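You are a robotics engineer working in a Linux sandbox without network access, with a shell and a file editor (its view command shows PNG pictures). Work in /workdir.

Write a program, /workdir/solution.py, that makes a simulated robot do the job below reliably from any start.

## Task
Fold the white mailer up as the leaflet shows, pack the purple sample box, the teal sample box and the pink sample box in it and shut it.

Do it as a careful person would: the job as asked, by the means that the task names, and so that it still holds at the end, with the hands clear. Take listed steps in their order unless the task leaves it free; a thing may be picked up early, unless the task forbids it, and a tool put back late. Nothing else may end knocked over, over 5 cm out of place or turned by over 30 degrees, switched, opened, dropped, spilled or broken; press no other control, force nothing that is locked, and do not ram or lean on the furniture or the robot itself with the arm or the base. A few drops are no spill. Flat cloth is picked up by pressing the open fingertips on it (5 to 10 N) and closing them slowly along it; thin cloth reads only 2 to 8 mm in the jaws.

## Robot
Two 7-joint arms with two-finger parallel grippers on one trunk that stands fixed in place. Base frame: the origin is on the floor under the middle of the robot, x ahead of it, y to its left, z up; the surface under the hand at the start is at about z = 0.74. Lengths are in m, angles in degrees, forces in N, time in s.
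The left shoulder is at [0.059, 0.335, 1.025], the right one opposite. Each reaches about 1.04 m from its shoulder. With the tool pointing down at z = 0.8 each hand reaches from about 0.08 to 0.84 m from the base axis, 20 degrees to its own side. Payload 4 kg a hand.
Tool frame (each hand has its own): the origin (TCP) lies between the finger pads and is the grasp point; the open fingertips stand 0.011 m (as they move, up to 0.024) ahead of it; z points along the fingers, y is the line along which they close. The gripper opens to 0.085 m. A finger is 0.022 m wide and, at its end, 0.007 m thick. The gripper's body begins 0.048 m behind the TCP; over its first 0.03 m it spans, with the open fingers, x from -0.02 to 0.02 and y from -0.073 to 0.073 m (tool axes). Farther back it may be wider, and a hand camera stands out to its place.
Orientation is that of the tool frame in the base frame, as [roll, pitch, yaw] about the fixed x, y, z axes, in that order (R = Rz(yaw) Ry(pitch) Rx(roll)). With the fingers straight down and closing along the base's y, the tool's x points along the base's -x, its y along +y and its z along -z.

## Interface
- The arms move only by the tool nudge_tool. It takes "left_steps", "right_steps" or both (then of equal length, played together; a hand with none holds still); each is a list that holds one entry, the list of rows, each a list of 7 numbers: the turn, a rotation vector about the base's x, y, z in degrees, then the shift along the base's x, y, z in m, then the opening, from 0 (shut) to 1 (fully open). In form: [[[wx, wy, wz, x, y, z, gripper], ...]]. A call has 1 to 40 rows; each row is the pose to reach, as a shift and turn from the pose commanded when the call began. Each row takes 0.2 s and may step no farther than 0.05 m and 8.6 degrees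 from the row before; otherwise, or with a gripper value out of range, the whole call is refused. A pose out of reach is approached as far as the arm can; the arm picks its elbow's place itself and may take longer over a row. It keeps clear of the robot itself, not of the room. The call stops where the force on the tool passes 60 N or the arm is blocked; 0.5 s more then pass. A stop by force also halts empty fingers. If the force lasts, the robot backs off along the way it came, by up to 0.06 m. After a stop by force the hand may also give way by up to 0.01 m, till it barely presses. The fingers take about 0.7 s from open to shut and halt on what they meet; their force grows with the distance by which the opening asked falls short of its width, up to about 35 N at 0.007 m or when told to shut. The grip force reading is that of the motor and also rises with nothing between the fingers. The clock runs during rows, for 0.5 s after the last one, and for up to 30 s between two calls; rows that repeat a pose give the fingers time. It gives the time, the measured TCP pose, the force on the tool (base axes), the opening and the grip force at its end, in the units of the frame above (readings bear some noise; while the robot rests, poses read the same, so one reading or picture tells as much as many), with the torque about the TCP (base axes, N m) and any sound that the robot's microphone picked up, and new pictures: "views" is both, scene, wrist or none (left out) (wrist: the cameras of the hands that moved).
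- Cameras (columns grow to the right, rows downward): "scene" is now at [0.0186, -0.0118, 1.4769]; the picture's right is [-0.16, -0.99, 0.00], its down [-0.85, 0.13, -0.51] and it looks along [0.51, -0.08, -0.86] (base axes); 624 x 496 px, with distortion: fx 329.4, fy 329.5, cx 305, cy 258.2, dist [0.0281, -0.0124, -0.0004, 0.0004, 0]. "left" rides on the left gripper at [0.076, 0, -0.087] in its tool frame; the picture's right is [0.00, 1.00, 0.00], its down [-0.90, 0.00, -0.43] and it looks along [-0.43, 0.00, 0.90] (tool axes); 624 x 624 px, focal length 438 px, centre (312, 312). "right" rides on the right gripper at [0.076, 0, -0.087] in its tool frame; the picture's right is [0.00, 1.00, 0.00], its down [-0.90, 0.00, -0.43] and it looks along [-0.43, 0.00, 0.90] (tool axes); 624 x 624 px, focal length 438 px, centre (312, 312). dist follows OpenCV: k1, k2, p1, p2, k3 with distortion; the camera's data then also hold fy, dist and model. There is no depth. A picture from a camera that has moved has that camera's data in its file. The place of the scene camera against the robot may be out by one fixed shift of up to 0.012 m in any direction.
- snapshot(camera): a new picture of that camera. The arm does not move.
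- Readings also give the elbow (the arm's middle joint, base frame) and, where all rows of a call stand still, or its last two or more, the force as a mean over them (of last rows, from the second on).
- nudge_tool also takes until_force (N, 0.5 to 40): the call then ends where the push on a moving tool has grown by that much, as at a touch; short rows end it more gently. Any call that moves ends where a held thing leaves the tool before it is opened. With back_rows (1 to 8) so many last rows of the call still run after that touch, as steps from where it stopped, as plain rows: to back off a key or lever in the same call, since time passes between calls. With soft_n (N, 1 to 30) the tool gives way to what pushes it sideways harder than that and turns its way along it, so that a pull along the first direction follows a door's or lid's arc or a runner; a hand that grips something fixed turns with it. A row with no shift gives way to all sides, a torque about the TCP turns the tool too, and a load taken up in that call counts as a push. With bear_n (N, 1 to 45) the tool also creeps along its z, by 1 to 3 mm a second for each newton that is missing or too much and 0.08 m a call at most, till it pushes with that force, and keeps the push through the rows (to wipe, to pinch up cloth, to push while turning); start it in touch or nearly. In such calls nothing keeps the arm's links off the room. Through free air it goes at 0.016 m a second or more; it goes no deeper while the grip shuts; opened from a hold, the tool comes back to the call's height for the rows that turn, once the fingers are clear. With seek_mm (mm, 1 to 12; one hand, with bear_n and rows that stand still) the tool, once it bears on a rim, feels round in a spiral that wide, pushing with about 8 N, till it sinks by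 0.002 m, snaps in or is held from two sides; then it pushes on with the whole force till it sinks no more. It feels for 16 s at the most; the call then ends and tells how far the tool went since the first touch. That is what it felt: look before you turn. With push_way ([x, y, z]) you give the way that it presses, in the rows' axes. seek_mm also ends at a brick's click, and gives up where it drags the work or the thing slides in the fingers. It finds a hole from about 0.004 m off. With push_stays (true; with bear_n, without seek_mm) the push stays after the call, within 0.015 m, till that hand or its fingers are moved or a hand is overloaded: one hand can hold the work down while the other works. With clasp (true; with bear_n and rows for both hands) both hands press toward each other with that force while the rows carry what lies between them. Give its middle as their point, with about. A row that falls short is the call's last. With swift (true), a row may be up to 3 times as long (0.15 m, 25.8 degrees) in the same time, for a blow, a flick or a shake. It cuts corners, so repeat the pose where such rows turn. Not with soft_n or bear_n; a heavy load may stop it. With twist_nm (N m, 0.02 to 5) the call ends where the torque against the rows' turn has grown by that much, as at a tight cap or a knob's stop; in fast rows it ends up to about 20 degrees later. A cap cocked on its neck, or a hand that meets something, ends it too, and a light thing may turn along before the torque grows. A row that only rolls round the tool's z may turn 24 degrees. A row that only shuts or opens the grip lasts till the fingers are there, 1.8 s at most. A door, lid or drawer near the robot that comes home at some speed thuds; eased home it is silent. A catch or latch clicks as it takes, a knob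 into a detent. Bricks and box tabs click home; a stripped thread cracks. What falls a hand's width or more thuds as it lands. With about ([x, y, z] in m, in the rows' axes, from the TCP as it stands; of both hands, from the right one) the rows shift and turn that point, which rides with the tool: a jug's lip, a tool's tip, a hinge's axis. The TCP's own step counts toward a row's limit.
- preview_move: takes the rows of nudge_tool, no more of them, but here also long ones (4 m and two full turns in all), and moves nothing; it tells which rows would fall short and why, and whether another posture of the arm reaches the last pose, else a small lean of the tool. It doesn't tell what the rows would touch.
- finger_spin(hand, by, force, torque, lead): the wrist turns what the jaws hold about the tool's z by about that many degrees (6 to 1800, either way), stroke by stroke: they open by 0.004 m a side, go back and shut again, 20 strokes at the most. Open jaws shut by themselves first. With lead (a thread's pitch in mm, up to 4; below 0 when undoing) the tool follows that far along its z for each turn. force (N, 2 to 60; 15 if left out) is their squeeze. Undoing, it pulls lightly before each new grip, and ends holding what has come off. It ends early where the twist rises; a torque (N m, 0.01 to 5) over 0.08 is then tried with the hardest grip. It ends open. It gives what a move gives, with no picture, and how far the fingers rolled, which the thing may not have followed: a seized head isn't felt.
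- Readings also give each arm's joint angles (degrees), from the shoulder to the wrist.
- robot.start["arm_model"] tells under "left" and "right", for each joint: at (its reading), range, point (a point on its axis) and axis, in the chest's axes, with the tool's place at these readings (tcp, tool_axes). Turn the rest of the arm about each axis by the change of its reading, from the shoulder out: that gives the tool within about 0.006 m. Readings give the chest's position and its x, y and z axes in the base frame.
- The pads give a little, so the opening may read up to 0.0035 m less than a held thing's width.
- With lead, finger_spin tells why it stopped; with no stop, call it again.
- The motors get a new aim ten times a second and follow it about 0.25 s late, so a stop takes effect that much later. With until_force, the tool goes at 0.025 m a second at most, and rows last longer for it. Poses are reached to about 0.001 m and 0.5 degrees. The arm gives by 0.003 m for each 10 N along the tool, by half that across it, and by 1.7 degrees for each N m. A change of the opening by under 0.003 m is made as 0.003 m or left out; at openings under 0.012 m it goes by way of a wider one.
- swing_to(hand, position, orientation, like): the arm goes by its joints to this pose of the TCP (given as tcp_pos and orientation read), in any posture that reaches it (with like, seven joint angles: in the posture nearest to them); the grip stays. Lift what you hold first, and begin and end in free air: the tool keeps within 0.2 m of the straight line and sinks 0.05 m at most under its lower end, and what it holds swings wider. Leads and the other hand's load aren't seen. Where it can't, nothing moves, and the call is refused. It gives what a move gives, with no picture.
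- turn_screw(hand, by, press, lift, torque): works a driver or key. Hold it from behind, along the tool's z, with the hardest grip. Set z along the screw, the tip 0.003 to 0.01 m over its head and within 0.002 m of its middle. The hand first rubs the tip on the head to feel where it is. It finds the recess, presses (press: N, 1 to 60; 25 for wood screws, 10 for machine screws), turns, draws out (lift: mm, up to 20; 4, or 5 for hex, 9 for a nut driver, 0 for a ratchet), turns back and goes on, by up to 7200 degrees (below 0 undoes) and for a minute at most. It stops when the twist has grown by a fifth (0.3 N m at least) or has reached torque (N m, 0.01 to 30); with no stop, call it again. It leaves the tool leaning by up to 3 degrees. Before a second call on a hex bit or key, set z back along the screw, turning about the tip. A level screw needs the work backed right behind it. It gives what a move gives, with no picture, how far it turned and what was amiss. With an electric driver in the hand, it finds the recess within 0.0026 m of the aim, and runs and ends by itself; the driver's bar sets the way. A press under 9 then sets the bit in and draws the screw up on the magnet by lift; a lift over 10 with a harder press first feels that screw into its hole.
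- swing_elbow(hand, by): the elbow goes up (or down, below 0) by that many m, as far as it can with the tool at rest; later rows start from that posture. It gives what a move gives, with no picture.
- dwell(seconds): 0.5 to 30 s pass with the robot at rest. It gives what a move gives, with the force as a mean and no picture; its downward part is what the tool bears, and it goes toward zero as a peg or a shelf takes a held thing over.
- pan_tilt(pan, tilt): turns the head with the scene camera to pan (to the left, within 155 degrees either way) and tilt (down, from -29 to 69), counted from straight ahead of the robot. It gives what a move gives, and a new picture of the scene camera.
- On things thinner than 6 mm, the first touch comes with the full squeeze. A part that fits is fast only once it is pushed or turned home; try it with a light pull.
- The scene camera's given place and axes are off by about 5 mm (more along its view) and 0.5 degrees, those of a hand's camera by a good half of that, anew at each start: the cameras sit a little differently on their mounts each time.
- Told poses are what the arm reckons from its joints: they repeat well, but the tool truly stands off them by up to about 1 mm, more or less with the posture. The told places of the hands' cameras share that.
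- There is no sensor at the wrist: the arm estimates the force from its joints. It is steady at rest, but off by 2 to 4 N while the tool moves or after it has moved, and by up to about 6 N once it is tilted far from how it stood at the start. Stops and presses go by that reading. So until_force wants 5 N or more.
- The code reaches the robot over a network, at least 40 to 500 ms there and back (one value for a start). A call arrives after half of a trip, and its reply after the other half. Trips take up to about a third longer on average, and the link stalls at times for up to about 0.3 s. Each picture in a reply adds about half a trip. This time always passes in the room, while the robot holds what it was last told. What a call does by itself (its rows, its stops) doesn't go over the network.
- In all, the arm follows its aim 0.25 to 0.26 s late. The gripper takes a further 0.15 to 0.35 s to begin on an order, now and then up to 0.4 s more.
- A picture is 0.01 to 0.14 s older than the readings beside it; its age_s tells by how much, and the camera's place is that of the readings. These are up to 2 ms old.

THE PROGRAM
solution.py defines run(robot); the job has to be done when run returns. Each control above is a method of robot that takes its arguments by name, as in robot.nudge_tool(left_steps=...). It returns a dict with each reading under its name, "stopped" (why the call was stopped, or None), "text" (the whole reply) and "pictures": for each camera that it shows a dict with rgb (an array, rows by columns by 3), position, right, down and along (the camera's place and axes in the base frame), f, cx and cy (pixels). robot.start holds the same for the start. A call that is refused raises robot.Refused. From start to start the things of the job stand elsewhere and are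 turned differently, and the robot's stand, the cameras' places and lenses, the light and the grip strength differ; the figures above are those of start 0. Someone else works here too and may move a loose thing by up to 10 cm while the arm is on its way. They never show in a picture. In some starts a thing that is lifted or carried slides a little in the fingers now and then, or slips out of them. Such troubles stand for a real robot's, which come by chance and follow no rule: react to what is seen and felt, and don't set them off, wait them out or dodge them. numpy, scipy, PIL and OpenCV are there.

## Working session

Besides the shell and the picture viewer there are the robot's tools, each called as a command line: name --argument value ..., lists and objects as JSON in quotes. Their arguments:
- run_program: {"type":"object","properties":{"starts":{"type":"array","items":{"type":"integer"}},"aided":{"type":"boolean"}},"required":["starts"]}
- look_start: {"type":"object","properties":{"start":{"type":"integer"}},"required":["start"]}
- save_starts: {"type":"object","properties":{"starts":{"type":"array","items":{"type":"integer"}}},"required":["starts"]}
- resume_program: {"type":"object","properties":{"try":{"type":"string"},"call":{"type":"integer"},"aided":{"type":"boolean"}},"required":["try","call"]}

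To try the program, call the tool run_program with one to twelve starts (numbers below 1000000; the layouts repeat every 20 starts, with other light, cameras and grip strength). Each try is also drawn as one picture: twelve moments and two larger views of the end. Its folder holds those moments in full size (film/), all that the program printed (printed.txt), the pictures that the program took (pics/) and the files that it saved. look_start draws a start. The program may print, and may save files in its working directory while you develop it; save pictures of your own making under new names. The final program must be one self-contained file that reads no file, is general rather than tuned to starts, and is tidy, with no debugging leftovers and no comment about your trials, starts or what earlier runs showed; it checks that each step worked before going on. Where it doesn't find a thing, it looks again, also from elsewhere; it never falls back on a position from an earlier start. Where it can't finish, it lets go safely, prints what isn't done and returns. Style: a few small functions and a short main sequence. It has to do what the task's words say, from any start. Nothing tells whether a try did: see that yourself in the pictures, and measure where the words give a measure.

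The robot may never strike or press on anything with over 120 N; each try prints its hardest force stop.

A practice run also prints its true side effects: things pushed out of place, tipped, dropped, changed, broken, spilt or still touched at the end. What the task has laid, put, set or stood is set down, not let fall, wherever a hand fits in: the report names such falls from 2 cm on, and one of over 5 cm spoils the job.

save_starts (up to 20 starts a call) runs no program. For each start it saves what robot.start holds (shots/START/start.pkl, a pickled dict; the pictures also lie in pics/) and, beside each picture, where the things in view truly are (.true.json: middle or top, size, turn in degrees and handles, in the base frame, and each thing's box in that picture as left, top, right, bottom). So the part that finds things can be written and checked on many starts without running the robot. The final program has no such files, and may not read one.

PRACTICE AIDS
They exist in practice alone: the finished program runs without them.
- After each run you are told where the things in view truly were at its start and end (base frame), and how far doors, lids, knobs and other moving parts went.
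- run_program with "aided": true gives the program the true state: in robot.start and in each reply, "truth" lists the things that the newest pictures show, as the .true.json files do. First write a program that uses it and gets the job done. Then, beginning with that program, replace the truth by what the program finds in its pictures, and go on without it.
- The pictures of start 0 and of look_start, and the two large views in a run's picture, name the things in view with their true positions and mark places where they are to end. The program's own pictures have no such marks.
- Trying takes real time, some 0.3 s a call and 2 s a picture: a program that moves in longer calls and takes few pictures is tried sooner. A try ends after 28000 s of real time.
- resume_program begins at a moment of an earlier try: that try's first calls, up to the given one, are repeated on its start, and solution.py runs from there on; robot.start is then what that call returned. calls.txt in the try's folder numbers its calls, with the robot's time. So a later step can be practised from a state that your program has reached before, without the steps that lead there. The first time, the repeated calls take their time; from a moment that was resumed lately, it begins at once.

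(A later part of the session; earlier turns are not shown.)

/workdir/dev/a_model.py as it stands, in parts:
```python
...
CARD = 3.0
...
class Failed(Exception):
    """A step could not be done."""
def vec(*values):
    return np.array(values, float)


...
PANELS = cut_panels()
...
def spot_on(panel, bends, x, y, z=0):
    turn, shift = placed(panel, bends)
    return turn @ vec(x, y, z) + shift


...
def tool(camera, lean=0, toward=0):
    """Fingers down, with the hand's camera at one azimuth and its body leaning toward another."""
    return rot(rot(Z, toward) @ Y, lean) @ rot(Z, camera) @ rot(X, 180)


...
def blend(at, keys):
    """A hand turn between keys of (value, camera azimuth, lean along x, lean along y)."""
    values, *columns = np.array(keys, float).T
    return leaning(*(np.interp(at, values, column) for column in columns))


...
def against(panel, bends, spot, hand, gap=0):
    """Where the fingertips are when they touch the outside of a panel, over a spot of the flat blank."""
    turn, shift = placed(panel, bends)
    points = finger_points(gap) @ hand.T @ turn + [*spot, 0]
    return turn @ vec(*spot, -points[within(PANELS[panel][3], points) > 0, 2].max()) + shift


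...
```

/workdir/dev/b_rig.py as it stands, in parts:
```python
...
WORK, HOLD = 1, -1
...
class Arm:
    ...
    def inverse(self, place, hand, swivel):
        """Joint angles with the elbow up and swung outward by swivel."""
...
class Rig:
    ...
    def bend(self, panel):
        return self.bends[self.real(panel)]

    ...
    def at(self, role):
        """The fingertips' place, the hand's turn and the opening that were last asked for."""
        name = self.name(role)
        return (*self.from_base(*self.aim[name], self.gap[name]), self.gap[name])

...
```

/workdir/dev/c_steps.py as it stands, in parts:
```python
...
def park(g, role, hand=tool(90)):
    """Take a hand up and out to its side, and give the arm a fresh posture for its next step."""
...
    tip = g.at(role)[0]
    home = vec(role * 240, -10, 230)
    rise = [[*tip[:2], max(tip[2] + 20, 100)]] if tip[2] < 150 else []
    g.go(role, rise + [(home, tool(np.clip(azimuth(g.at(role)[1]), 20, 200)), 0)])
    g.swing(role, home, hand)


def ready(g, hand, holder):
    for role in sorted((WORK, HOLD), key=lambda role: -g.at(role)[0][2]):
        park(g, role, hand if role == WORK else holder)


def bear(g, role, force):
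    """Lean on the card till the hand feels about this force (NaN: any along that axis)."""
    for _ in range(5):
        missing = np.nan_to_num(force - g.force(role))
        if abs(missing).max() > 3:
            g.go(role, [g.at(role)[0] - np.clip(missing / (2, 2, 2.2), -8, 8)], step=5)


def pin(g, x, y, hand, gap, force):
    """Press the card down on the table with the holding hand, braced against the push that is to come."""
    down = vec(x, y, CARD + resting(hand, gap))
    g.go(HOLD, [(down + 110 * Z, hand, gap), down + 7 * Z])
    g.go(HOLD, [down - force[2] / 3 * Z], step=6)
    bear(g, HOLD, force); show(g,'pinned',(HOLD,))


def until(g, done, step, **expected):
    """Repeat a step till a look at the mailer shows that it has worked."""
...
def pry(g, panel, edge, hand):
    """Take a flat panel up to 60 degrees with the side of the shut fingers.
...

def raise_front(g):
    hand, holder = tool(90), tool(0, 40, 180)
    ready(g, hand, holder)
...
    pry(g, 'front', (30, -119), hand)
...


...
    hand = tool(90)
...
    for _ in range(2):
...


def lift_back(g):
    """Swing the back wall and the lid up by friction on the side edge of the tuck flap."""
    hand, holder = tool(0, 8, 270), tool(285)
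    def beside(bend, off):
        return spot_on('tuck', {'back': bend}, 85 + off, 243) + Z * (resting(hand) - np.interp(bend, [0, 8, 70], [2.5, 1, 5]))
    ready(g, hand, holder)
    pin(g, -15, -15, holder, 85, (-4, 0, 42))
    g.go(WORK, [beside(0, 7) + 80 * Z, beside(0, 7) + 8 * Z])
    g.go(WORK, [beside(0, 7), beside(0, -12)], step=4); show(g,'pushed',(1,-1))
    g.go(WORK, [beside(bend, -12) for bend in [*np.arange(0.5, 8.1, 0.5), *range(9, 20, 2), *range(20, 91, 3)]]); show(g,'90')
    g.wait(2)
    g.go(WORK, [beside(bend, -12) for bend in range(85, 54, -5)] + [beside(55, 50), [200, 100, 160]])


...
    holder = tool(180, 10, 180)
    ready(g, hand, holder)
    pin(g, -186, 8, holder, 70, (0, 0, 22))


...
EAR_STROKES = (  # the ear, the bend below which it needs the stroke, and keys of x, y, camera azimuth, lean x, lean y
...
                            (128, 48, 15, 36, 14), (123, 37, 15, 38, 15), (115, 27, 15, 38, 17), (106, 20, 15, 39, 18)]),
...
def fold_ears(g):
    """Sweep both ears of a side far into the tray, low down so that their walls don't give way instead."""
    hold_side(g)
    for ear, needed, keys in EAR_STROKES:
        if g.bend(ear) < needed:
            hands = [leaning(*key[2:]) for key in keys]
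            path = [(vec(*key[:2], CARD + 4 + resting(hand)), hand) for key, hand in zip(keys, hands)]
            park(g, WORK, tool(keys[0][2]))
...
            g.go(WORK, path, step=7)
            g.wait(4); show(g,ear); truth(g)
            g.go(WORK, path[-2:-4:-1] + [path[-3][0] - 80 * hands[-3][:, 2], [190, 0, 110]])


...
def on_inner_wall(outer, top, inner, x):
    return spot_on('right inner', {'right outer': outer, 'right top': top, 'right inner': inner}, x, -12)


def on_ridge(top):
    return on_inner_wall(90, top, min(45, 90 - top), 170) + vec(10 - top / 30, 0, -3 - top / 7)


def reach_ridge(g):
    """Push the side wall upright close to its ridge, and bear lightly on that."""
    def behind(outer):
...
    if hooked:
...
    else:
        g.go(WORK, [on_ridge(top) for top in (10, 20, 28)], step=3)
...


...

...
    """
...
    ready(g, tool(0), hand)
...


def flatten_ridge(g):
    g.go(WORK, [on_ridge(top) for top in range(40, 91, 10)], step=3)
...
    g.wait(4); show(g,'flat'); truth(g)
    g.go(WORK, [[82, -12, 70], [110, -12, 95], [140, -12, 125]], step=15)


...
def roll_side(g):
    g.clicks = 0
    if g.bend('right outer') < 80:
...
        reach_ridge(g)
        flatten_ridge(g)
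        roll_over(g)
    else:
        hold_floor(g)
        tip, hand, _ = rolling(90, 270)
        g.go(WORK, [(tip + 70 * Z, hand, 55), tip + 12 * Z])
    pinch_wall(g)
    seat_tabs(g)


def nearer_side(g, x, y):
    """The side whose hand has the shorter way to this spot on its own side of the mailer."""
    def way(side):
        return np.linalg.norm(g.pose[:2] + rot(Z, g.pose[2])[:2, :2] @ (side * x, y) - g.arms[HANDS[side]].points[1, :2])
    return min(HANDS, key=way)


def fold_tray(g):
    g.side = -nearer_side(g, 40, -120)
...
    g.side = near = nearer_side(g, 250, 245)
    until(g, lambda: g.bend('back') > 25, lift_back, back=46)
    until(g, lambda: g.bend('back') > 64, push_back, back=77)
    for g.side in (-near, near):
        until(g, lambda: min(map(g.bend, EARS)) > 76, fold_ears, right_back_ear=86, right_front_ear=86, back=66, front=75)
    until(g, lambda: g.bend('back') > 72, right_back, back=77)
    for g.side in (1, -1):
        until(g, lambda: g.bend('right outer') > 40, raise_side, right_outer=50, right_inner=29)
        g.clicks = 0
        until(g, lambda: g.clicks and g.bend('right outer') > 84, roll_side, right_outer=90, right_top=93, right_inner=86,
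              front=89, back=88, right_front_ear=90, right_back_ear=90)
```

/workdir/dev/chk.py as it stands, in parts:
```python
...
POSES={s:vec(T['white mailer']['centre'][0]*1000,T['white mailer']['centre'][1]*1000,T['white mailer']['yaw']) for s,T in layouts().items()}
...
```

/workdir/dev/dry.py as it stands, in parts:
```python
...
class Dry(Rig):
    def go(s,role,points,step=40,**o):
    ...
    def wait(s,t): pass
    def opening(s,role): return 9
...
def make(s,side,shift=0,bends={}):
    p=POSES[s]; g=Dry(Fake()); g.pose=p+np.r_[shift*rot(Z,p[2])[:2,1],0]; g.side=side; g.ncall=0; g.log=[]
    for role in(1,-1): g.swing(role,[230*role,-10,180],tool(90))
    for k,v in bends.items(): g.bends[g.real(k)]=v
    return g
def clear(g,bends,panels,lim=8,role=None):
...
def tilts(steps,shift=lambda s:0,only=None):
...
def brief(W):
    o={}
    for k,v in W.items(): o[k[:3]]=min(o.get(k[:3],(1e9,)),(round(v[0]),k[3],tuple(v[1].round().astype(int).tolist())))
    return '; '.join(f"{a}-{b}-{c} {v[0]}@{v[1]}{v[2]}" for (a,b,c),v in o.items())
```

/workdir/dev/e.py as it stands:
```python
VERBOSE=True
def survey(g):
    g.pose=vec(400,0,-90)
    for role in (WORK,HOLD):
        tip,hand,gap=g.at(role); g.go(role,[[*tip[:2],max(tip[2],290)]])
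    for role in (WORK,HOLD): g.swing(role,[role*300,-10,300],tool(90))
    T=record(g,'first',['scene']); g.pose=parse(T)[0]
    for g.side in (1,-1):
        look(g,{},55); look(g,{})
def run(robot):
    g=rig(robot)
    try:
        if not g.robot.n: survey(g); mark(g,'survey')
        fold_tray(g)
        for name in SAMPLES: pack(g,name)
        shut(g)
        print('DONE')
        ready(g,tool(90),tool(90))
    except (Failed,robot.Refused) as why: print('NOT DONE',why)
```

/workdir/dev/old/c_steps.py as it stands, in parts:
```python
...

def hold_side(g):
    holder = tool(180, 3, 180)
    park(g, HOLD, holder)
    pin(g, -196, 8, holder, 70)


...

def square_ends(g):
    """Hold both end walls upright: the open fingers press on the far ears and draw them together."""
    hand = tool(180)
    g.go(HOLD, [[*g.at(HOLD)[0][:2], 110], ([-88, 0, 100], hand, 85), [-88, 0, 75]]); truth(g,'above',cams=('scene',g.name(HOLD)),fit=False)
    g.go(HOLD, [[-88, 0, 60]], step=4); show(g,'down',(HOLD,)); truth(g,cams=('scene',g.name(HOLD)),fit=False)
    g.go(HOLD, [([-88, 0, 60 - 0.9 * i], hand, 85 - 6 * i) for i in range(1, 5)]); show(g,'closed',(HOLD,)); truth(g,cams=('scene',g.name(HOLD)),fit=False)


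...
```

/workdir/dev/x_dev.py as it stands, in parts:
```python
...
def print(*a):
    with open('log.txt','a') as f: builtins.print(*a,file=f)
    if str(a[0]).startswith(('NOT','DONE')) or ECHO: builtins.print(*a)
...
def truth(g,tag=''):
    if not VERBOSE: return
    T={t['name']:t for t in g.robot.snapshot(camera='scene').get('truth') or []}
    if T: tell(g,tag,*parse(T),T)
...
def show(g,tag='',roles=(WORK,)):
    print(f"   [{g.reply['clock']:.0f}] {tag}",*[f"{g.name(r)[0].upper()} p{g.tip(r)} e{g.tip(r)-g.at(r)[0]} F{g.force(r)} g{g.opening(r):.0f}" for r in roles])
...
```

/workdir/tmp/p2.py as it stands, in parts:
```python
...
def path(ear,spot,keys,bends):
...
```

```bash
cd /workdir; python3 - <<'EOF'
p='dev/c_steps.py'; s=open(p).read()
old=s[s.index("def raise_front"):s.index("def lift_back")]
new='''def raise_front(g):
    hand, holder = tool(90), tool(0, 40, 180)
    ready(g, hand, holder)
    pin(g, -12, 64, holder, 85, (0, 5, 42))
    pry(g, 'front', (30, -119), hand)
    arc = [against('front', {'front': bend}, (30, -104), hand) for bend in range(65, 114, 8)]
    g.go(WORK, arc + arc[:0:-1] + [[30, -100, 90]])


def push_front(g):
    """Bend the front wall so far over that it springs back to just short of upright."""
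    hand = tool(90)
    hold_side(g, hand)
    arc = [against('front', {'front': bend}, (0, -106), hand) for bend in np.linspace(g.bend('front') - 12, 150, 16)]
    g.go(WORK, [arc[0] + vec(0, -10, 90), arc[0] - 5 * Y] + arc)
    for _ in range(2):
        g.go(WORK, [g.at(WORK)[0] + arc[-1] - g.tip(WORK)])
    g.wait(4); show(g,'over',(WORK,HOLD)); truth(g)
    g.go(WORK, arc[:3:-2] + [[0, -90, 100]])


'''
s=s.replace(old,new)
s=s.replace('''def hold_side(g):
    holder = tool(180, 10, 180)
    ready(g, tool(0), holder)''','''def hold_side(g, hand=tool(0)):
    holder = tool(180, 10, 180)
    ready(g, hand, holder)''')
old=s[s.index("def square_ends"):s.index("def flatten_ridge")]
new='''def hold_back(g):
    """Hold the back wall just short of upright by its far ear: down till that meets the floor, and a little back.

    Leaning out, the wall would lift its other ear against the ridge; leaning in, it would be under the ridge itself.
    """
    def on_ear(bend):
        return spot_on('left back ear', {'back': bend, 'left back ear': 88}, -126, 92, CARD / 2), tool(270, bend - start, 270)
    start = g.bend('back')
    tip, hand = on_ear(start)
    ready(g, tool(0), hand)
    g.go(HOLD, [(tip + vec(-10, -15, 110), hand, 32), tip + 35 * Z])
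    g.go(HOLD, [tip, (tip, hand, 0)], step=8); show(g,'gripped',(HOLD,)); truth(g)
    if not 0.5 < g.opening(HOLD) < 6:
        raise Failed('the ear is not between the fingers')
    g.go(HOLD, [on_ear(bend) for bend in np.linspace(start, 91, 6)])
    bear(g, HOLD, (np.nan, np.nan, 17)); show(g,'stop',(HOLD,)); truth(g)
    tip, hand = on_ear(87.5)
    tip[2] += g.tip(HOLD)[2] - on_ear(92)[0][2]
    g.go(HOLD, [(tip - 2 * Z, hand)]); show(g,'up',(HOLD,)); truth(g)
    g.go(HOLD, [g.at(HOLD)[0] + tip - g.tip(HOLD)]); show(g,'held',(HOLD,)); truth(g)


'''
s=s.replace(old,new).replace("(square_ends if","(hold_back if")
s=s.replace('''    g.go(WORK, [on_ridge(top) for top in range(40, 91, 10)], step=3)
''','''    g.go(WORK, [on_ridge(top) for top in range(40, 91, 10)], step=3)
    bear(g, WORK, (np.nan, np.nan, 38))
''')
s=s.replace('''    until(g, lambda: g.bend('front') > 64, raise_front, front=77)
''','''    until(g, lambda: g.bend('front') > 40, raise_front, front=60)
    until(g, lambda: g.bend('front') > 84, push_front, front=87)
''')
# ear strokes start along the fingers' axis
s=s.replace("[(155, 100, 15, 38, 4), (120, 97, 15, 38, 6),","[(122, 98, 15, 38, 6),")
s=s.replace("g.go(WORK, [(path[0][0] + vec(20, 0, 100), hands[0]), path[0][0] + 15 * Z])","g.go(WORK, [(path[0][0] - 130 * hands[0][:, 2], hands[0]), path[0][0] - 25 * hands[0][:, 2]])")
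# a retry finds the wall already bent over
old=s[s.index("def reach_ridge"):s.index("def hold_back")]
new='''def reach_ridge(g):
    """Push the side wall upright close to its ridge, and bear lightly on that."""
    def behind(outer):
        hand = blend(outer, [(45, 0, 20, 0), (90, 0, 20 * hooked, 0)])
        spot = on_inner_wall(outer, 0, 0, 146) if hooked else on_inner_wall(outer, 6, 34, 170)
        return spot + 11 * hand[:, 0], hand
    hooked = g.bend('right top') + g.bend('right inner') > 60
    tip, hand = behind(36)
    g.go(WORK, [(tip + vec(35, 0, 30), hand)] + [behind(outer) for outer in (*range(36, 87, 6), 90)])
    if hooked:
        g.go(WORK, [[99, -12, 63], [95, -12, 66.5], [85, -12, 70], [84, -12, 67], ([83, -12, 66], tool(0))], step=3)
    else:
        g.go(WORK, [on_ridge(top) for top in (10, 20, 28)], step=3)
    show(g,'ridge'); truth(g)


'''
s=s.replace(old,new)
s=s.replace('''    if g.opening(role) > g.at(role)[2] + 6:
        g.go(role, [(*g.at(role)[:2], min(85, g.opening(role) + 15))])
''','''    if g.opening(role) > g.at(role)[2] + 1.5 and g.at(role)[2] < 80:
        g.go(role, [(*g.at(role)[:2], min(85, g.opening(role) + 20))])
''')
open(p,'w').write(s)
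EOF
echo 'STATE=""' > dev/state.py; dev/mk dev/e.py
dev/py <<'EOF'
from dry import *
Dry.force=lambda s,r:vec(np.nan,np.nan,np.nan); Dry.opening=lambda s,r:min(3,s.at(r)[2]+3) if s.at(r)[2]==0 and s.at(r)[0][2]<60 else s.at(r)[2]
B=dict.fromkeys(PANELS,0); B.update(front=87,back=77); B.update({k:88 for k in PANELS if 'ear' in k})
g=make(0,1,0,{'back':77}); hold_back(g)
print(brief(clear(g,B,['lid','left wing','tuck','front','back','left front ear'],12)))
print([tuple(l['pose'][0].round().tolist()) for l in g.log][-9:])
tilts([('hb R',1,hold_back,{'back':77}),('hb L',-1,hold_back,{'back':77}),('pf',lambda g:-nearer_side(g,40,-120),push_front,{'front':60})])
for s,p in POSES.items():
    o=[]
    for side in (1,-1):
        g=make(s,side,0,{'back':77}); hold_back(g); l=g.log[-1]; o.append(int(g.arms[l['name']].inverse(*l['row'][:2],25)[6]))
    print(s,o,end='; ')
EOF
```

```text
H-block-lid 9@4(-86, 25, 45); H-block-left wing 9@4(-86, 25, 45); H-finger-left front ear 6@5(-86, 15, 36)
[(-86.0, 25.0, 45.0), (-86.0, 25.0, 45.0), (-86.0, 22.0, 44.0), (-86.0, 20.0, 42.0), (-86.0, 19.0, 40.0), (-86.0, 17.0, 38.0), (-86.0, 15.0, 36.0), (-86.0, 17.0, 37.0), (-86.0, 17.0, 39.0)]
         hb R      hb L        pf
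0 [122, 60]; 1 [61, 135]; 2 [104, 146]; 3 [106, 94]; 4 [60, 125]; 5 [110, 93]; 6 [66, 114]; 7 [97, 75]; 8 [69, 104]; 9 [89, 75]; 10 [66, 136]; 11 [83, 158]; 12 [83, 124]; 13 [154, 69]; 14 [135, 95]; 15 [94, 112]; 16 [81, 84]; 17 [89, 98]; 18 [84, 76]; 19 [121, 113]; 
```

```bash
cd /workdir; ls; ls dev; wc -l dev/*.py; cat dev/a_model.py dev/b_rig.py
```

```text
__pycache__
dev
old
pics
runs
shots
solution.py
start0
tmp
a_model.py
b_rig.py
c_steps.py
chk.py
d_close.py
dry.py
e.py
e1.py
e2.py
e3.py
e4.py
e5.py
e6.py
e7.py
kin.py
layouts.py
lg
lib.py
mk
old
ops.py
py
res
samp.py
state.py
t1.py
x_dev.py
  134 dev/a_model.py
  161 dev/b_rig.py
  297 dev/c_steps.py
   59 dev/chk.py
  146 dev/d_close.py
   56 dev/dry.py
   19 dev/e.py
   11 dev/e1.py
   19 dev/e2.py
   19 dev/e3.py
   15 dev/e4.py
   19 dev/e5.py
   16 dev/e6.py
    3 dev/e7.py
   20 dev/kin.py
   20 dev/layouts.py
  134 dev/lib.py
   22 dev/ops.py
   33 dev/samp.py
    1 dev/state.py
   14 dev/t1.py
   96 dev/x_dev.py
 1314 total
"""Fold a roll-end mailer, pack three sample boxes in it and shut it.

Lengths are in mm and angles in degrees. Moves are planned in the mailer's frame: the origin lies on the
table under the middle of its floor, x points to the right, y to the lid and z up.
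"""
from itertools import takewhile

import cv2
import numpy as np
from scipy.spatial.transform import Rotation

X, Y, Z = np.eye(3)
TABLE = 740.0
CARD = 3.0
HANDS = {1: 'right', -1: 'left'}


class Failed(Exception):
    """A step could not be done."""


def vec(*values):
    return np.array(values, float)


def rot(axis, degrees):
    return Rotation.from_rotvec(np.asarray(axis, float) * degrees, degrees=True).as_matrix()


def rotvec(matrix):
    return Rotation.from_matrix(matrix).as_rotvec(degrees=True)


def rect(x0, x1, y0, y1):
    return [(x0, y0), (x1, y0), (x1, y1), (x0, y1)]


# ---------------------------------------------------------------- the card

def cut_panels():
    """Each panel of the blank: its parent, a point of its crease, the way it extends and its outline."""
    ear = [(85, 59), (138, 59), (138, 101), (118, 116), (85, 118)]
    panels = {
        'floor': (None, None, None, rect(-88.2, 88.2, -56.5, 56.5)),
        'front': ('floor', (0, -56.5), (0, -1), rect(-85, 85, -119, -56.5)),
        'back': ('floor', (0, 56.5), (0, 1), rect(-85, 85, 56.5, 119.6)),
        'lid': ('back', (0, 119.6), (0, 1), rect(-77, 77, 119.6, 229.2)),
        'tuck': ('lid', (0, 229.2), (0, 1),
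                 [(-74, 229.2), (74, 229.2), (74, 270), (58, 287), (-58, 287), (-74, 270)]),
    }
    for sign, side in HANDS.items():
        for name, parent, crease, outline in (
                ('front ear', 'front', 85, [(x, -y) for x, y in ear]),
                ('back ear', 'back', 85, ear),
                ('outer', 'floor', 88.2, rect(88.2, 151.3, -58, 58)),
                ('top', side + ' outer', 151.3, rect(151.3, 158.2, -55, 55)),
                ('inner', side + ' top', 158.2, [(158.2, -54), (220, -50), (220, 50), (158.2, 54)]),
                ('wing', 'lid', 77, [(77, 121), (133, 166), (133, 202), (77, 222)])):
            panels[f'{side} {name}'] = (parent, (sign * crease, 0), (sign, 0), [(sign * x, y) for x, y in outline])
    return panels


PANELS = cut_panels()


def placed(panel, bends):
    """Turn and shift that take a panel from the flat blank to its place with the creases at these bends."""
    parent, crease, way, _ = PANELS[panel]
    if parent is None:
        return np.eye(3), np.zeros(3)
    turn, shift = placed(parent, bends)
    own = rot(np.cross([*way, 0], Z), bends.get(panel, 0))
    pivot = vec(*crease, CARD / 2)
    return turn @ own, shift + turn @ (pivot - own @ pivot)


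def spot_on(panel, bends, x, y, z=0):
    turn, shift = placed(panel, bends)
    return turn @ vec(x, y, z) + shift


def within(outline, points):
    """How far points lie inside a convex outline (below 0: outside)."""
    corners = np.array(outline, float)
    normals = (np.roll(corners, -1, 0) - corners) @ [[0, 1], [-1, 0]]
    normals /= np.linalg.norm(normals, axis=1)[:, None]
    normals *= np.sign(np.sum((corners.mean(0) - corners) * normals, 1))[:, None]
    return (points[..., :2] @ normals.T - np.sum(corners * normals, 1)).min(-1)


# ---------------------------------------------------------------- the hand

def tool(camera, lean=0, toward=0):
    """Fingers down, with the hand's camera at one azimuth and its body leaning toward another."""
    return rot(rot(Z, toward) @ Y, lean) @ rot(Z, camera) @ rot(X, 180)


def leaning(camera, x, y):
    return tool(camera, np.hypot(x, y), np.degrees(np.arctan2(y, x)))


def azimuth(hand):
    """Where the hand's camera points, from -50 to 310 degrees."""
    return (np.degrees(np.arctan2(hand[1, 0], hand[0, 0])) + 50) % 360 - 50


def blend(at, keys):
    """A hand turn between keys of (value, camera azimuth, lean along x, lean along y)."""
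    values, *columns = np.array(keys, float).T
    return leaning(*(np.interp(at, values, column) for column in columns))


def tip_ahead(gap):
    """How far the fingertips stand ahead of the TCP at this opening."""
    return np.sqrt(57.1 ** 2 - (gap / 2 - 4.9) ** 2) - 32.6


def finger_points(gap=0):
    """Points on the fingers, in tool axes from the middle between the fingertips."""
    return np.array([(x, side * y, -up) for up in range(0, 48, 2) for x in (-11, 0, 11) for side in (1, -1)
                     for y in (gap / 2, gap / 2 + (7 if up < 7 else 8.7 + 0.475 * up))])


def against(panel, bends, spot, hand, gap=0):
    """Where the fingertips are when they touch the outside of a panel, over a spot of the flat blank."""
    turn, shift = placed(panel, bends)
    points = finger_points(gap) @ hand.T @ turn + [*spot, 0]
    return turn @ vec(*spot, -points[within(PANELS[panel][3], points) > 0, 2].max()) + shift


def resting(hand, gap=0):
    """Height of the middle between the fingertips when their lowest corner is at height 0."""
    return -(finger_points(gap) @ hand.T)[:, 2].min()


# ---------------------------------------------------------------- the arms

WORK, HOLD = 1, -1
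WRIST, WRIST_SPAN = 333, (256, 722)


class Arm:
    """Kinematics of one arm, from the model that the robot gives."""

    def __init__(self, model, chest):
        self.zero = np.array(model['at'])
        self.limits = np.array(model['range'])
        self.points = (np.array(model['point']) + chest) * 1000
        self.axes = np.array(model['axis'])
        self.tcp = (np.array(model['tcp']) + chest) * 1000
        self.hand = np.array(model['tool_axes']).T

    def forward(self, joints):
        turn, shift, points, axes = np.eye(3), np.zeros(3), [], []
        for point, axis, own in zip(self.points, self.axes, rot(self.axes, (joints - self.zero)[:, None])):
            points.append(turn @ point + shift)
            axes.append(turn @ axis)
            turn, shift = turn @ own, shift + turn @ (point - own @ point)
        return turn @ self.tcp + shift, turn @ self.hand, np.array(points), np.array(axes)

    def eased(self, tip, hand):
        """The hand, tilted about its fingertips no more than it takes to bring the wrist within reach."""
        for _ in range(40):
            out = tip - WRIST * hand[:, 2] - self.points[1]
            span = np.linalg.norm(out)
            excess = span - np.clip(span, *WRIST_SPAN)
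            if abs(excess) < 0.5:
                break
            hand = rot(np.cross(hand[:, 2], out / span), np.clip(np.degrees(excess / WRIST), -2, 2)) @ hand
        return hand

    def inverse(self, place, hand, swivel):
        """Joint angles with the elbow up and swung outward by swivel."""
        joints, free = vec(0, 30, -swivel, 85, 15, 70, 0), [0, 1, 3, 4, 5, 6]
        for _ in range(60):
            tcp, turn, points, axes = self.forward(joints)
            error = np.r_[(place - tcp) / 300, np.radians(rotvec(hand @ turn.T))]
            slope = np.vstack([np.cross(axes, tcp - points).T / 300, axes.T])[:, free]
            step = np.degrees(np.linalg.solve(slope.T @ slope + 1e-3 * np.eye(6), slope.T @ error))
            joints[free] += step / max(1, abs(step).max() / 15)
            if abs(step).max() < 0.05:
                break
        return (joints + 180) % 360 - 180


class Rig:
    """Moves the fingertips in the mailer's frame.

    With side = -1 that frame is mirrored and the hands swap, so that each step is written for the right side
    alone: the hand on that side is WORK and the other one is HOLD.
    """

    def __init__(self, robot):
        self.robot, self.reply, self.side = robot, robot.start, 1
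        self.pose, self.bends, self.clicks = np.zeros(3), dict.fromkeys(PANELS, 0), 0
        self.arms = {name: Arm(robot.start['arm_model'][name], robot.start['chest position']) for name in HANDS.values()}
        self.aim = {name: self.reading(name) for name in HANDS.values()}
        self.gap = {name: min(85, self.reply[name + '_finger_gap'] * 1000) for name in HANDS.values()}

    def name(self, role):
        return HANDS[role * self.side]

    def real(self, panel):
        """The true name of a panel of the mirrored mailer."""
        first, _, rest = panel.partition(' ')
        return f'{self.name(WORK if first == "right" else HOLD)} {rest}' if rest else panel

    def bend(self, panel):
        return self.bends[self.real(panel)]

    def opening(self, role):
        return self.reply[self.name(role) + '_finger_gap'] * 1000

    def reading(self, name):
        return (np.array(self.reply[name + '_tcp_pos']) * 1000,
                Rotation.from_euler('xyz', self.reply[name + '_orientation'], degrees=True).as_matrix())

    def frame(self):
        return rot(Z, self.pose[2]) * [self.side, 1, 1], vec(*self.pose[:2], TABLE)

    def to_base(self, role, tip, hand, gap):
        turn, origin = self.frame()
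        tip = origin + turn @ tip
        hand = self.arms[self.name(role)].eased(tip, turn @ hand * [1, self.side, 1])
        return tip - hand[:, 2] * tip_ahead(gap), hand

    def from_base(self, place, hand, gap):
        turn, origin = self.frame()
        return turn.T @ (place + hand[:, 2] * tip_ahead(gap) - origin), turn.T @ hand * [1, self.side, 1]

    def at(self, role):
        """The fingertips' place, the hand's turn and the opening that were last asked for."""
        name = self.name(role)
        return (*self.from_base(*self.aim[name], self.gap[name]), self.gap[name])

    def tip(self, role):
        name = self.name(role)
        return self.from_base(*self.reading(name), self.gap[name])[0]

    def force(self, role):
        return self.frame()[0].T @ self.reply[self.name(role) + '_wrist_force']

    def rows(self, role, points, step):
        """Cut a path into rows. A point is a place, or a tuple of place, hand turn and perhaps opening."""
        rows, last = [self.aim[self.name(role)]], self.at(role)
        for point in points:
            point = point if isinstance(point, tuple) else (point,)
            point = (np.array(point[0], float), *point[1:], *last[len(point):])
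            shift, turn, opening = point[0] - last[0], rotvec(point[1] @ last[1].T), point[2] - last[2]
            count = int(max(np.linalg.norm(shift) / step, np.linalg.norm(turn) / 8, abs(opening) / 25) * 0.999) + 1
            for share in np.arange(1, count + 1) / count:
                gap = last[2] + share * opening
                place, hand = self.to_base(role, last[0] + share * shift, rot(turn, share) @ last[1], gap)
                back, unturn = rows[-1][0] - place, rotvec(rows[-1][1] @ hand.T)
                parts = int(max(np.linalg.norm(back) / 49, np.linalg.norm(unturn) / 8.4)) + 1
                rows += [(place + back * left, rot(unturn, left) @ hand, gap) for left in np.arange(parts)[::-1] / parts]
            last = point
        return rows[1:]

    def go(self, role, points, step=40):
        """Move a hand along a path, by at most step a row."""
        name, rows = self.name(role), self.rows(role, points, step)
        while rows:
            place, hand = self.aim[name]
            batch = list(takewhile(lambda row: np.linalg.norm(rotvec(row[1] @ hand.T)) < 165, rows[:40]))
            steps = [np.r_[rotvec(row[1] @ hand.T), (row[0] - place) / 1000, row[2] / 85].tolist() for row in batch]
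            *self.aim[name], self.gap[name] = batch[-1]
            other = self.at(-role)
            self.note(self.robot.nudge_tool(**{name + '_steps': [steps]}))
            why, rows = self.reply['stopped'], rows[len(batch):]
            if why and 'left the tool' not in why:
                raise Failed(why)
            if why:
                rows = batch[np.argmin([np.linalg.norm(row[0] - self.aim[name][0]) for row in batch]):] + rows
                if np.linalg.norm(other[0] - self.at(-role)[0]) > 1:
                    self.go(-role, [other])
            rows = self.rows(role, [(*self.from_base(*row), row[2]) for row in rows], 49)

    def swing(self, role, tip, hand):
        """Take a hand to a pose in free air by its joints."""
        name = self.name(role)
        place, hand = self.to_base(role, vec(*tip), hand, self.gap[name])
        self.note(self.robot.swing_to(
            hand=name, position=(place / 1000).tolist(), like=self.arms[name].inverse(place, hand, 25).tolist(),
            orientation=Rotation.from_matrix(hand).as_euler('xyz', degrees=True).tolist()))
        self.aim[name] = self.reading(name)

    def wait(self, seconds):
        self.note(self.robot.dwell(seconds=seconds))

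    def note(self, reply):
        self.reply = reply
        if 'now the measured one' in reply['text']:
            self.aim = {name: self.reading(name) for name in self.aim}
        self.clicks += reply['text'].count('click')
```

```bash
cd /workdir; cat dev/c_steps.py
```

```text
# ---------------------------------------------------------------- moves that the steps share

def park(g, role, hand=tool(90)):
    """Take a hand up and out to its side, and give the arm a fresh posture for its next step."""
    if g.opening(role) > g.at(role)[2] + 1.5 and g.at(role)[2] < 80:
        g.go(role, [(*g.at(role)[:2], min(85, g.opening(role) + 20))])
    tip = g.at(role)[0]
    home = vec(role * 240, -10, 230)
    rise = [[*tip[:2], max(tip[2] + 20, 100)]] if tip[2] < 150 else []
    g.go(role, rise + [(home, tool(np.clip(azimuth(g.at(role)[1]), 20, 200)), 0)])
    g.swing(role, home, hand)


def ready(g, hand, holder):
    for role in sorted((WORK, HOLD), key=lambda role: -g.at(role)[0][2]):
        park(g, role, hand if role == WORK else holder)


def bear(g, role, force):
    """Lean on the card till the hand feels about this force (NaN: any along that axis)."""
    for _ in range(5):
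        missing = np.nan_to_num(force - g.force(role))
        if abs(missing).max() > 3:
            g.go(role, [g.at(role)[0] - np.clip(missing / (2, 2, 2.2), -8, 8)], step=5)


def pin(g, x, y, hand, gap, force):
    """Press the card down on the table with the holding hand, braced against the push that is to come."""
    down = vec(x, y, CARD + resting(hand, gap))
    g.go(HOLD, [(down + 110 * Z, hand, gap), down + 7 * Z])
    g.go(HOLD, [down - force[2] / 3 * Z], step=6)
    bear(g, HOLD, force); show(g,'pinned',(HOLD,))


def until(g, done, step, **expected):
    """Repeat a step till a look at the mailer shows that it has worked."""
    for _ in range(4):
        if done():
            return
        try:
            step(g)
        except Failed as why:
            print(f'{step.__name__} was cut short: {why}')
        look(g, {g.real(panel.replace('_', ' ')): bend for panel, bend in expected.items()}); mark(g,step.__name__+str(g.side))
    if not done():
        raise Failed(f'{step.__name__} did not work')


# ---------------------------------------------------------------- folding

def pry(g, panel, edge, hand):
    """Take a flat panel up to 60 degrees with the side of the shut fingers.

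    A hard push on its edge lifts it by friction and cracks the crease. It springs back half of the way, and the
    fingers then get under it.
    """
    def beside(bend, off):
        return spot_on(panel, {panel: bend}, *edge) + vec(*PANELS[panel][2], 0) * (11 + off)
    g.go(WORK, [beside(0, 7) + 80 * Z, beside(0, 7) + 8 * Z])
    if g.bend(panel) < 18:
        g.go(WORK, [beside(0, 7), beside(0, -12)], step=5); show(g,'pushed',(1,-1))
        g.go(WORK, [beside(bend, np.interp(bend, [15, 40], [-12, -9])) for bend in range(3, 64, 3)]); show(g,'63')
        g.go(WORK, [beside(63, 42), beside(0, 10) + 3 * Z])
    g.go(WORK, [beside(bend, 0) - 17 * Z for bend in range(20, 61, 4)], step=8)


def raise_front(g):
    hand, holder = tool(90), tool(0, 40, 180)
    ready(g, hand, holder)
    pin(g, -12, 64, holder, 85, (0, 5, 42))
    pry(g, 'front', (30, -119), hand)
    arc = [against('front', {'front': bend}, (30, -104), hand) for bend in range(65, 114, 8)]
    g.go(WORK, arc + arc[:0:-1] + [[30, -100, 90]])


def push_front(g):
    """Bend the front wall so far over that it springs back to just short of upright."""
    hand = tool(90)
    hold_side(g, hand)
    arc = [against('front', {'front': bend}, (0, -106), hand) for bend in np.linspace(g.bend('front') - 12, 150, 16)]
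    g.go(WORK, [arc[0] + vec(0, -10, 90), arc[0] - 5 * Y] + arc)
    for _ in range(2):
        g.go(WORK, [g.at(WORK)[0] + arc[-1] - g.tip(WORK)])
    g.wait(4); show(g,'over',(WORK,HOLD)); truth(g)
    g.go(WORK, arc[:3:-2] + [[0, -90, 100]])


def lift_back(g):
    """Swing the back wall and the lid up by friction on the side edge of the tuck flap."""
    hand, holder = tool(0, 8, 270), tool(285)
    def beside(bend, off):
        return spot_on('tuck', {'back': bend}, 85 + off, 243) + Z * (resting(hand) - np.interp(bend, [0, 8, 70], [2.5, 1, 5]))
    ready(g, hand, holder)
    pin(g, -15, -15, holder, 85, (-4, 0, 42))
    g.go(WORK, [beside(0, 7) + 80 * Z, beside(0, 7) + 8 * Z])
    g.go(WORK, [beside(0, 7), beside(0, -12)], step=4); show(g,'pushed',(1,-1))
    g.go(WORK, [beside(bend, -12) for bend in [*np.arange(0.5, 8.1, 0.5), *range(9, 20, 2), *range(20, 91, 3)]]); show(g,'90')
    g.wait(2)
    g.go(WORK, [beside(bend, -12) for bend in range(85, 54, -5)] + [beside(55, 50), [200, 100, 160]])


def hold_side(g, hand=tool(0)):
    holder = tool(180, 10, 180)
    ready(g, hand, holder)
    pin(g, -186, 8, holder, 70, (0, 0, 22))


def push_back(g, end=144, seconds=5):
    """Reach behind the tuck flap and swing the back wall forward with it."""
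    def behind(bend):
        hand = blend(bend, [(45, 10, 45, 3), (100, 20, 12, 14)])
        return against('tuck', {'back': bend}, (50, 245), hand), hand
    start = round(g.bend('back')) - 14
    hold_side(g)
    tip, hand = behind(start)
    g.go(WORK, [(tip + vec(130, 0, 40), hand), tip + 80 * X] + [behind(bend) for bend in np.linspace(start, end, 19)])
    g.wait(seconds); show(g,'over'); truth(g)
    g.go(WORK, [behind(bend) for bend in np.linspace(end, 62, 11)] + [behind(62)[0] + 130 * X])


def right_back(g):
    push_back(g, 98, 1)


EAR_STROKES = (  # the ear, the bend below which it needs the stroke, and keys of x, y, camera azimuth, lean x, lean y
    ('right back ear', 36, [(122, 98, 15, 38, 6), (127, 80, 15, 36, 7), (130, 63, 15, 36, 11),
                            (128, 48, 15, 36, 14), (123, 37, 15, 38, 15), (115, 27, 15, 38, 17), (106, 20, 15, 39, 18)]),
    ('right back ear', 76, [(160, 27, 175, 3, -14), (137, 25, 175, 4, -14), (122, 14, 175, 4, -13), (109, 11, 175, 3, -12),
                            (88, 13, 170, 2, -12), (77, 15, 165, 1, -13), (66, 19, 160, 0, -15), (54, 26, 155, 0, -18)]),
    ('right front ear', 76, [(150, -118, 190, 6, 15), (126, -105, 190, 12, 17), (133, -67, 185, 14, 15), (129, -47, 185, 14, 13),
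                             (120, -33, 185, 14, 11), (98, -19, 195, 10, 6), (76, -18, 210, 8, 4), (56, -28, 225, 6, 3)]),
)
EARS = ('right back ear', 'right front ear')


def fold_ears(g):
    """Sweep both ears of a side far into the tray, low down so that their walls don't give way instead."""
    hold_side(g)
    for ear, needed, keys in EAR_STROKES:
        if g.bend(ear) < needed:
            hands = [leaning(*key[2:]) for key in keys]
            path = [(vec(*key[:2], CARD + 4 + resting(hand)), hand) for key, hand in zip(keys, hands)]
            park(g, WORK, tool(keys[0][2]))
            g.go(WORK, [(path[0][0] - 130 * hands[0][:, 2], hands[0]), path[0][0] - 25 * hands[0][:, 2]])
            g.go(WORK, path, step=7)
            g.wait(4); show(g,ear); truth(g)
            g.go(WORK, path[-2:-4:-1] + [path[-3][0] - 80 * hands[-3][:, 2], [190, 0, 110]])


def hold_floor(g):
    holder = tool(180, 10, 180)
    ready(g, tool(0), holder)
    pin(g, -45, -10, holder, 0, (-6, 0, 42))


def raise_side(g):
    hold_floor(g)
    pry(g, 'right inner', (220, -12), tool(0))
    arc = [against('right inner', {'right outer': bend, 'right top': 10, 'right inner': 52}, (203, -12), tool(0))
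           for bend in range(2, 95, 4)]
    g.go(WORK, arc)
    g.wait(3)
    g.go(WORK, arc[:7:-2] + [[190, -12, 110]])


def on_inner_wall(outer, top, inner, x):
    return spot_on('right inner', {'right outer': outer, 'right top': top, 'right inner': inner}, x, -12)


def on_ridge(top):
    return on_inner_wall(90, top, min(45, 90 - top), 170) + vec(10 - top / 30, 0, -3 - top / 7)


def reach_ridge(g):
    """Push the side wall upright close to its ridge, and bear lightly on that."""
    def behind(outer):
        hand = blend(outer, [(45, 0, 20, 0), (90, 0, 20 * hooked, 0)])
        spot = on_inner_wall(outer, 0, 0, 146) if hooked else on_inner_wall(outer, 6, 34, 170)
        return spot + 11 * hand[:, 0], hand
    hooked = g.bend('right top') + g.bend('right inner') > 60
    tip, hand = behind(36)
    g.go(WORK, [(tip + vec(35, 0, 30), hand)] + [behind(outer) for outer in (*range(36, 87, 6), 90)])
    if hooked:
        g.go(WORK, [[99, -12, 63], [95, -12, 66.5], [85, -12, 70], [84, -12, 67], ([83, -12, 66], tool(0))], step=3)
    else:
        g.go(WORK, [on_ridge(top) for top in (10, 20, 28)], step=3)
    show(g,'ridge'); truth(g)


def hold_back(g):
    """Hold the back wall just short of upright by its far ear: down till that meets the floor, and a little back.

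    Leaning out, the wall would lift its other ear against the ridge; leaning in, it would be under the ridge itself.
    """
    def on_ear(bend):
        return spot_on('left back ear', {'back': bend, 'left back ear': 88}, -126, 92, CARD / 2), tool(270, bend - start, 270)
    start = g.bend('back')
    tip, hand = on_ear(start)
    ready(g, tool(0), hand)
    g.go(HOLD, [(tip + vec(-10, -15, 110), hand, 32), tip + 35 * Z])
    g.go(HOLD, [tip, (tip, hand, 0)], step=8); show(g,'gripped',(HOLD,)); truth(g)
    if not 0.5 < g.opening(HOLD) < 6:
        raise Failed('the ear is not between the fingers')
    g.go(HOLD, [on_ear(bend) for bend in np.linspace(start, 91, 6)])
    bear(g, HOLD, (np.nan, np.nan, 17)); show(g,'stop',(HOLD,)); truth(g)
    tip, hand = on_ear(87.5)
    tip[2] += g.tip(HOLD)[2] - on_ear(92)[0][2]
    g.go(HOLD, [(tip - 2 * Z, hand)]); show(g,'up',(HOLD,)); truth(g)
    g.go(HOLD, [g.at(HOLD)[0] + tip - g.tip(HOLD)]); show(g,'held',(HOLD,)); truth(g)


def flatten_ridge(g):
    g.go(WORK, [on_ridge(top) for top in range(40, 91, 10)], step=3)
    bear(g, WORK, (np.nan, np.nan, 38))
    g.wait(4); show(g,'flat'); truth(g)
    g.go(WORK, [[82, -12, 70], [110, -12, 95], [140, -12, 125]], step=15)


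def rolling(outer, inner, slack=0):
    """One finger rides on the inner wall and the other one backs the outer wall, with the walls at these slopes."""
    hand = blend(inner, [(114, 90, 15, -5), (165, 90, 22, -10), (205, 90, 14, -12), (230, 90, 7, -15), (250, 90, 0, -17)])
    across = hand[:, 1] * np.sign(hand[0, 1])
    top = np.interp(inner - outer, [75, 145, 180], [45, 82, 68])
    finger = on_inner_wall(outer, top, inner - outer - top, 199) + vec(0, -8, 11 * hand[2, 0])
    gap = min(80, (spot_on('right outer', {'right outer': outer}, 151, finger[1]) - finger) @ across + slack)
    return finger + across * gap / 2, hand, gap


def roll_over(g):
    """Stand the outer wall up before the inner one dips, or that would drag the ears along."""
    tip, hand, gap = rolling(42, 114, 40)
    g.go(WORK, [(tip + vec(15, 0, 40), hand, gap), tip + 5 * X, rolling(50, 140, 35), rolling(55, 160, 25), rolling(58, 170, 8)], step=12); show(g,'170'); truth(g)
    g.go(WORK, [rolling(outer, np.interp(outer, [58, 90], [170, 180])) for outer in range(58, 91, 4)]); show(g,'stood'); truth(g)
    g.go(WORK, [rolling(90, inner) for inner in range(183, 226, 3)]); show(g,'225',(WORK,HOLD)); truth(g)
    g.go(WORK, [rolling(90, inner) for inner in range(228, 271, 3)]); show(g,'270',(WORK,HOLD)); truth(g)


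def pinch_wall(g):
    """Pinch the double wall till its tabs have slid along the floor to their slots."""
    tip, hand, _ = rolling(90, 270)
    if g.opening(WORK) > 58:
        raise Failed('the side wall is stuck between the fingers')
    for _ in range(4):
        g.go(WORK, [(tip, hand, 0)]); show(g,'shut')
        shut = g.opening(WORK)
        g.go(WORK, [(tip, hand, 16)])
        if shut < 11.5:
            break
    g.go(WORK, [(tip, hand, 45)]); truth(g,'open')
    g.go(WORK, [tip + 60 * Z], step=20)


def seat_tabs(g):
    g.go(WORK, [([82, -10, 85], tool(60, 5, 270), 0), [82, -10, 70]])
    g.go(WORK, [[82, -10, 52]], step=4); show(g,'seated')
    g.go(WORK, [[82, -10, 100]])


def roll_side(g):
    g.clicks = 0
    if g.bend('right outer') < 80:
        (hold_back if g.bend('left outer') < 80 else hold_floor)(g)
        reach_ridge(g)
        flatten_ridge(g)
        roll_over(g)
    else:
        hold_floor(g)
        tip, hand, _ = rolling(90, 270)
        g.go(WORK, [(tip + 70 * Z, hand, 55), tip + 12 * Z])
    pinch_wall(g)
    seat_tabs(g)


def nearer_side(g, x, y):
    """The side whose hand has the shorter way to this spot on its own side of the mailer."""
    def way(side):
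        return np.linalg.norm(g.pose[:2] + rot(Z, g.pose[2])[:2, :2] @ (side * x, y) - g.arms[HANDS[side]].points[1, :2])
    return min(HANDS, key=way)


def fold_tray(g):
    g.side = -nearer_side(g, 40, -120)
    until(g, lambda: g.bend('front') > 40, raise_front, front=60)
    until(g, lambda: g.bend('front') > 84, push_front, front=87)
    g.side = near = nearer_side(g, 250, 245)
    until(g, lambda: g.bend('back') > 25, lift_back, back=46)
    until(g, lambda: g.bend('back') > 64, push_back, back=77)
    for g.side in (-near, near):
        until(g, lambda: min(map(g.bend, EARS)) > 76, fold_ears, right_back_ear=86, right_front_ear=86, back=66, front=75)
    until(g, lambda: g.bend('back') > 72, right_back, back=77)
    for g.side in (1, -1):
        until(g, lambda: g.bend('right outer') > 40, raise_side, right_outer=50, right_inner=29)
        g.clicks = 0
        until(g, lambda: g.clicks and g.bend('right outer') > 84, roll_side, right_outer=90, right_top=93, right_inner=86,
              front=89, back=88, right_front_ear=90, right_back_ear=90)
```

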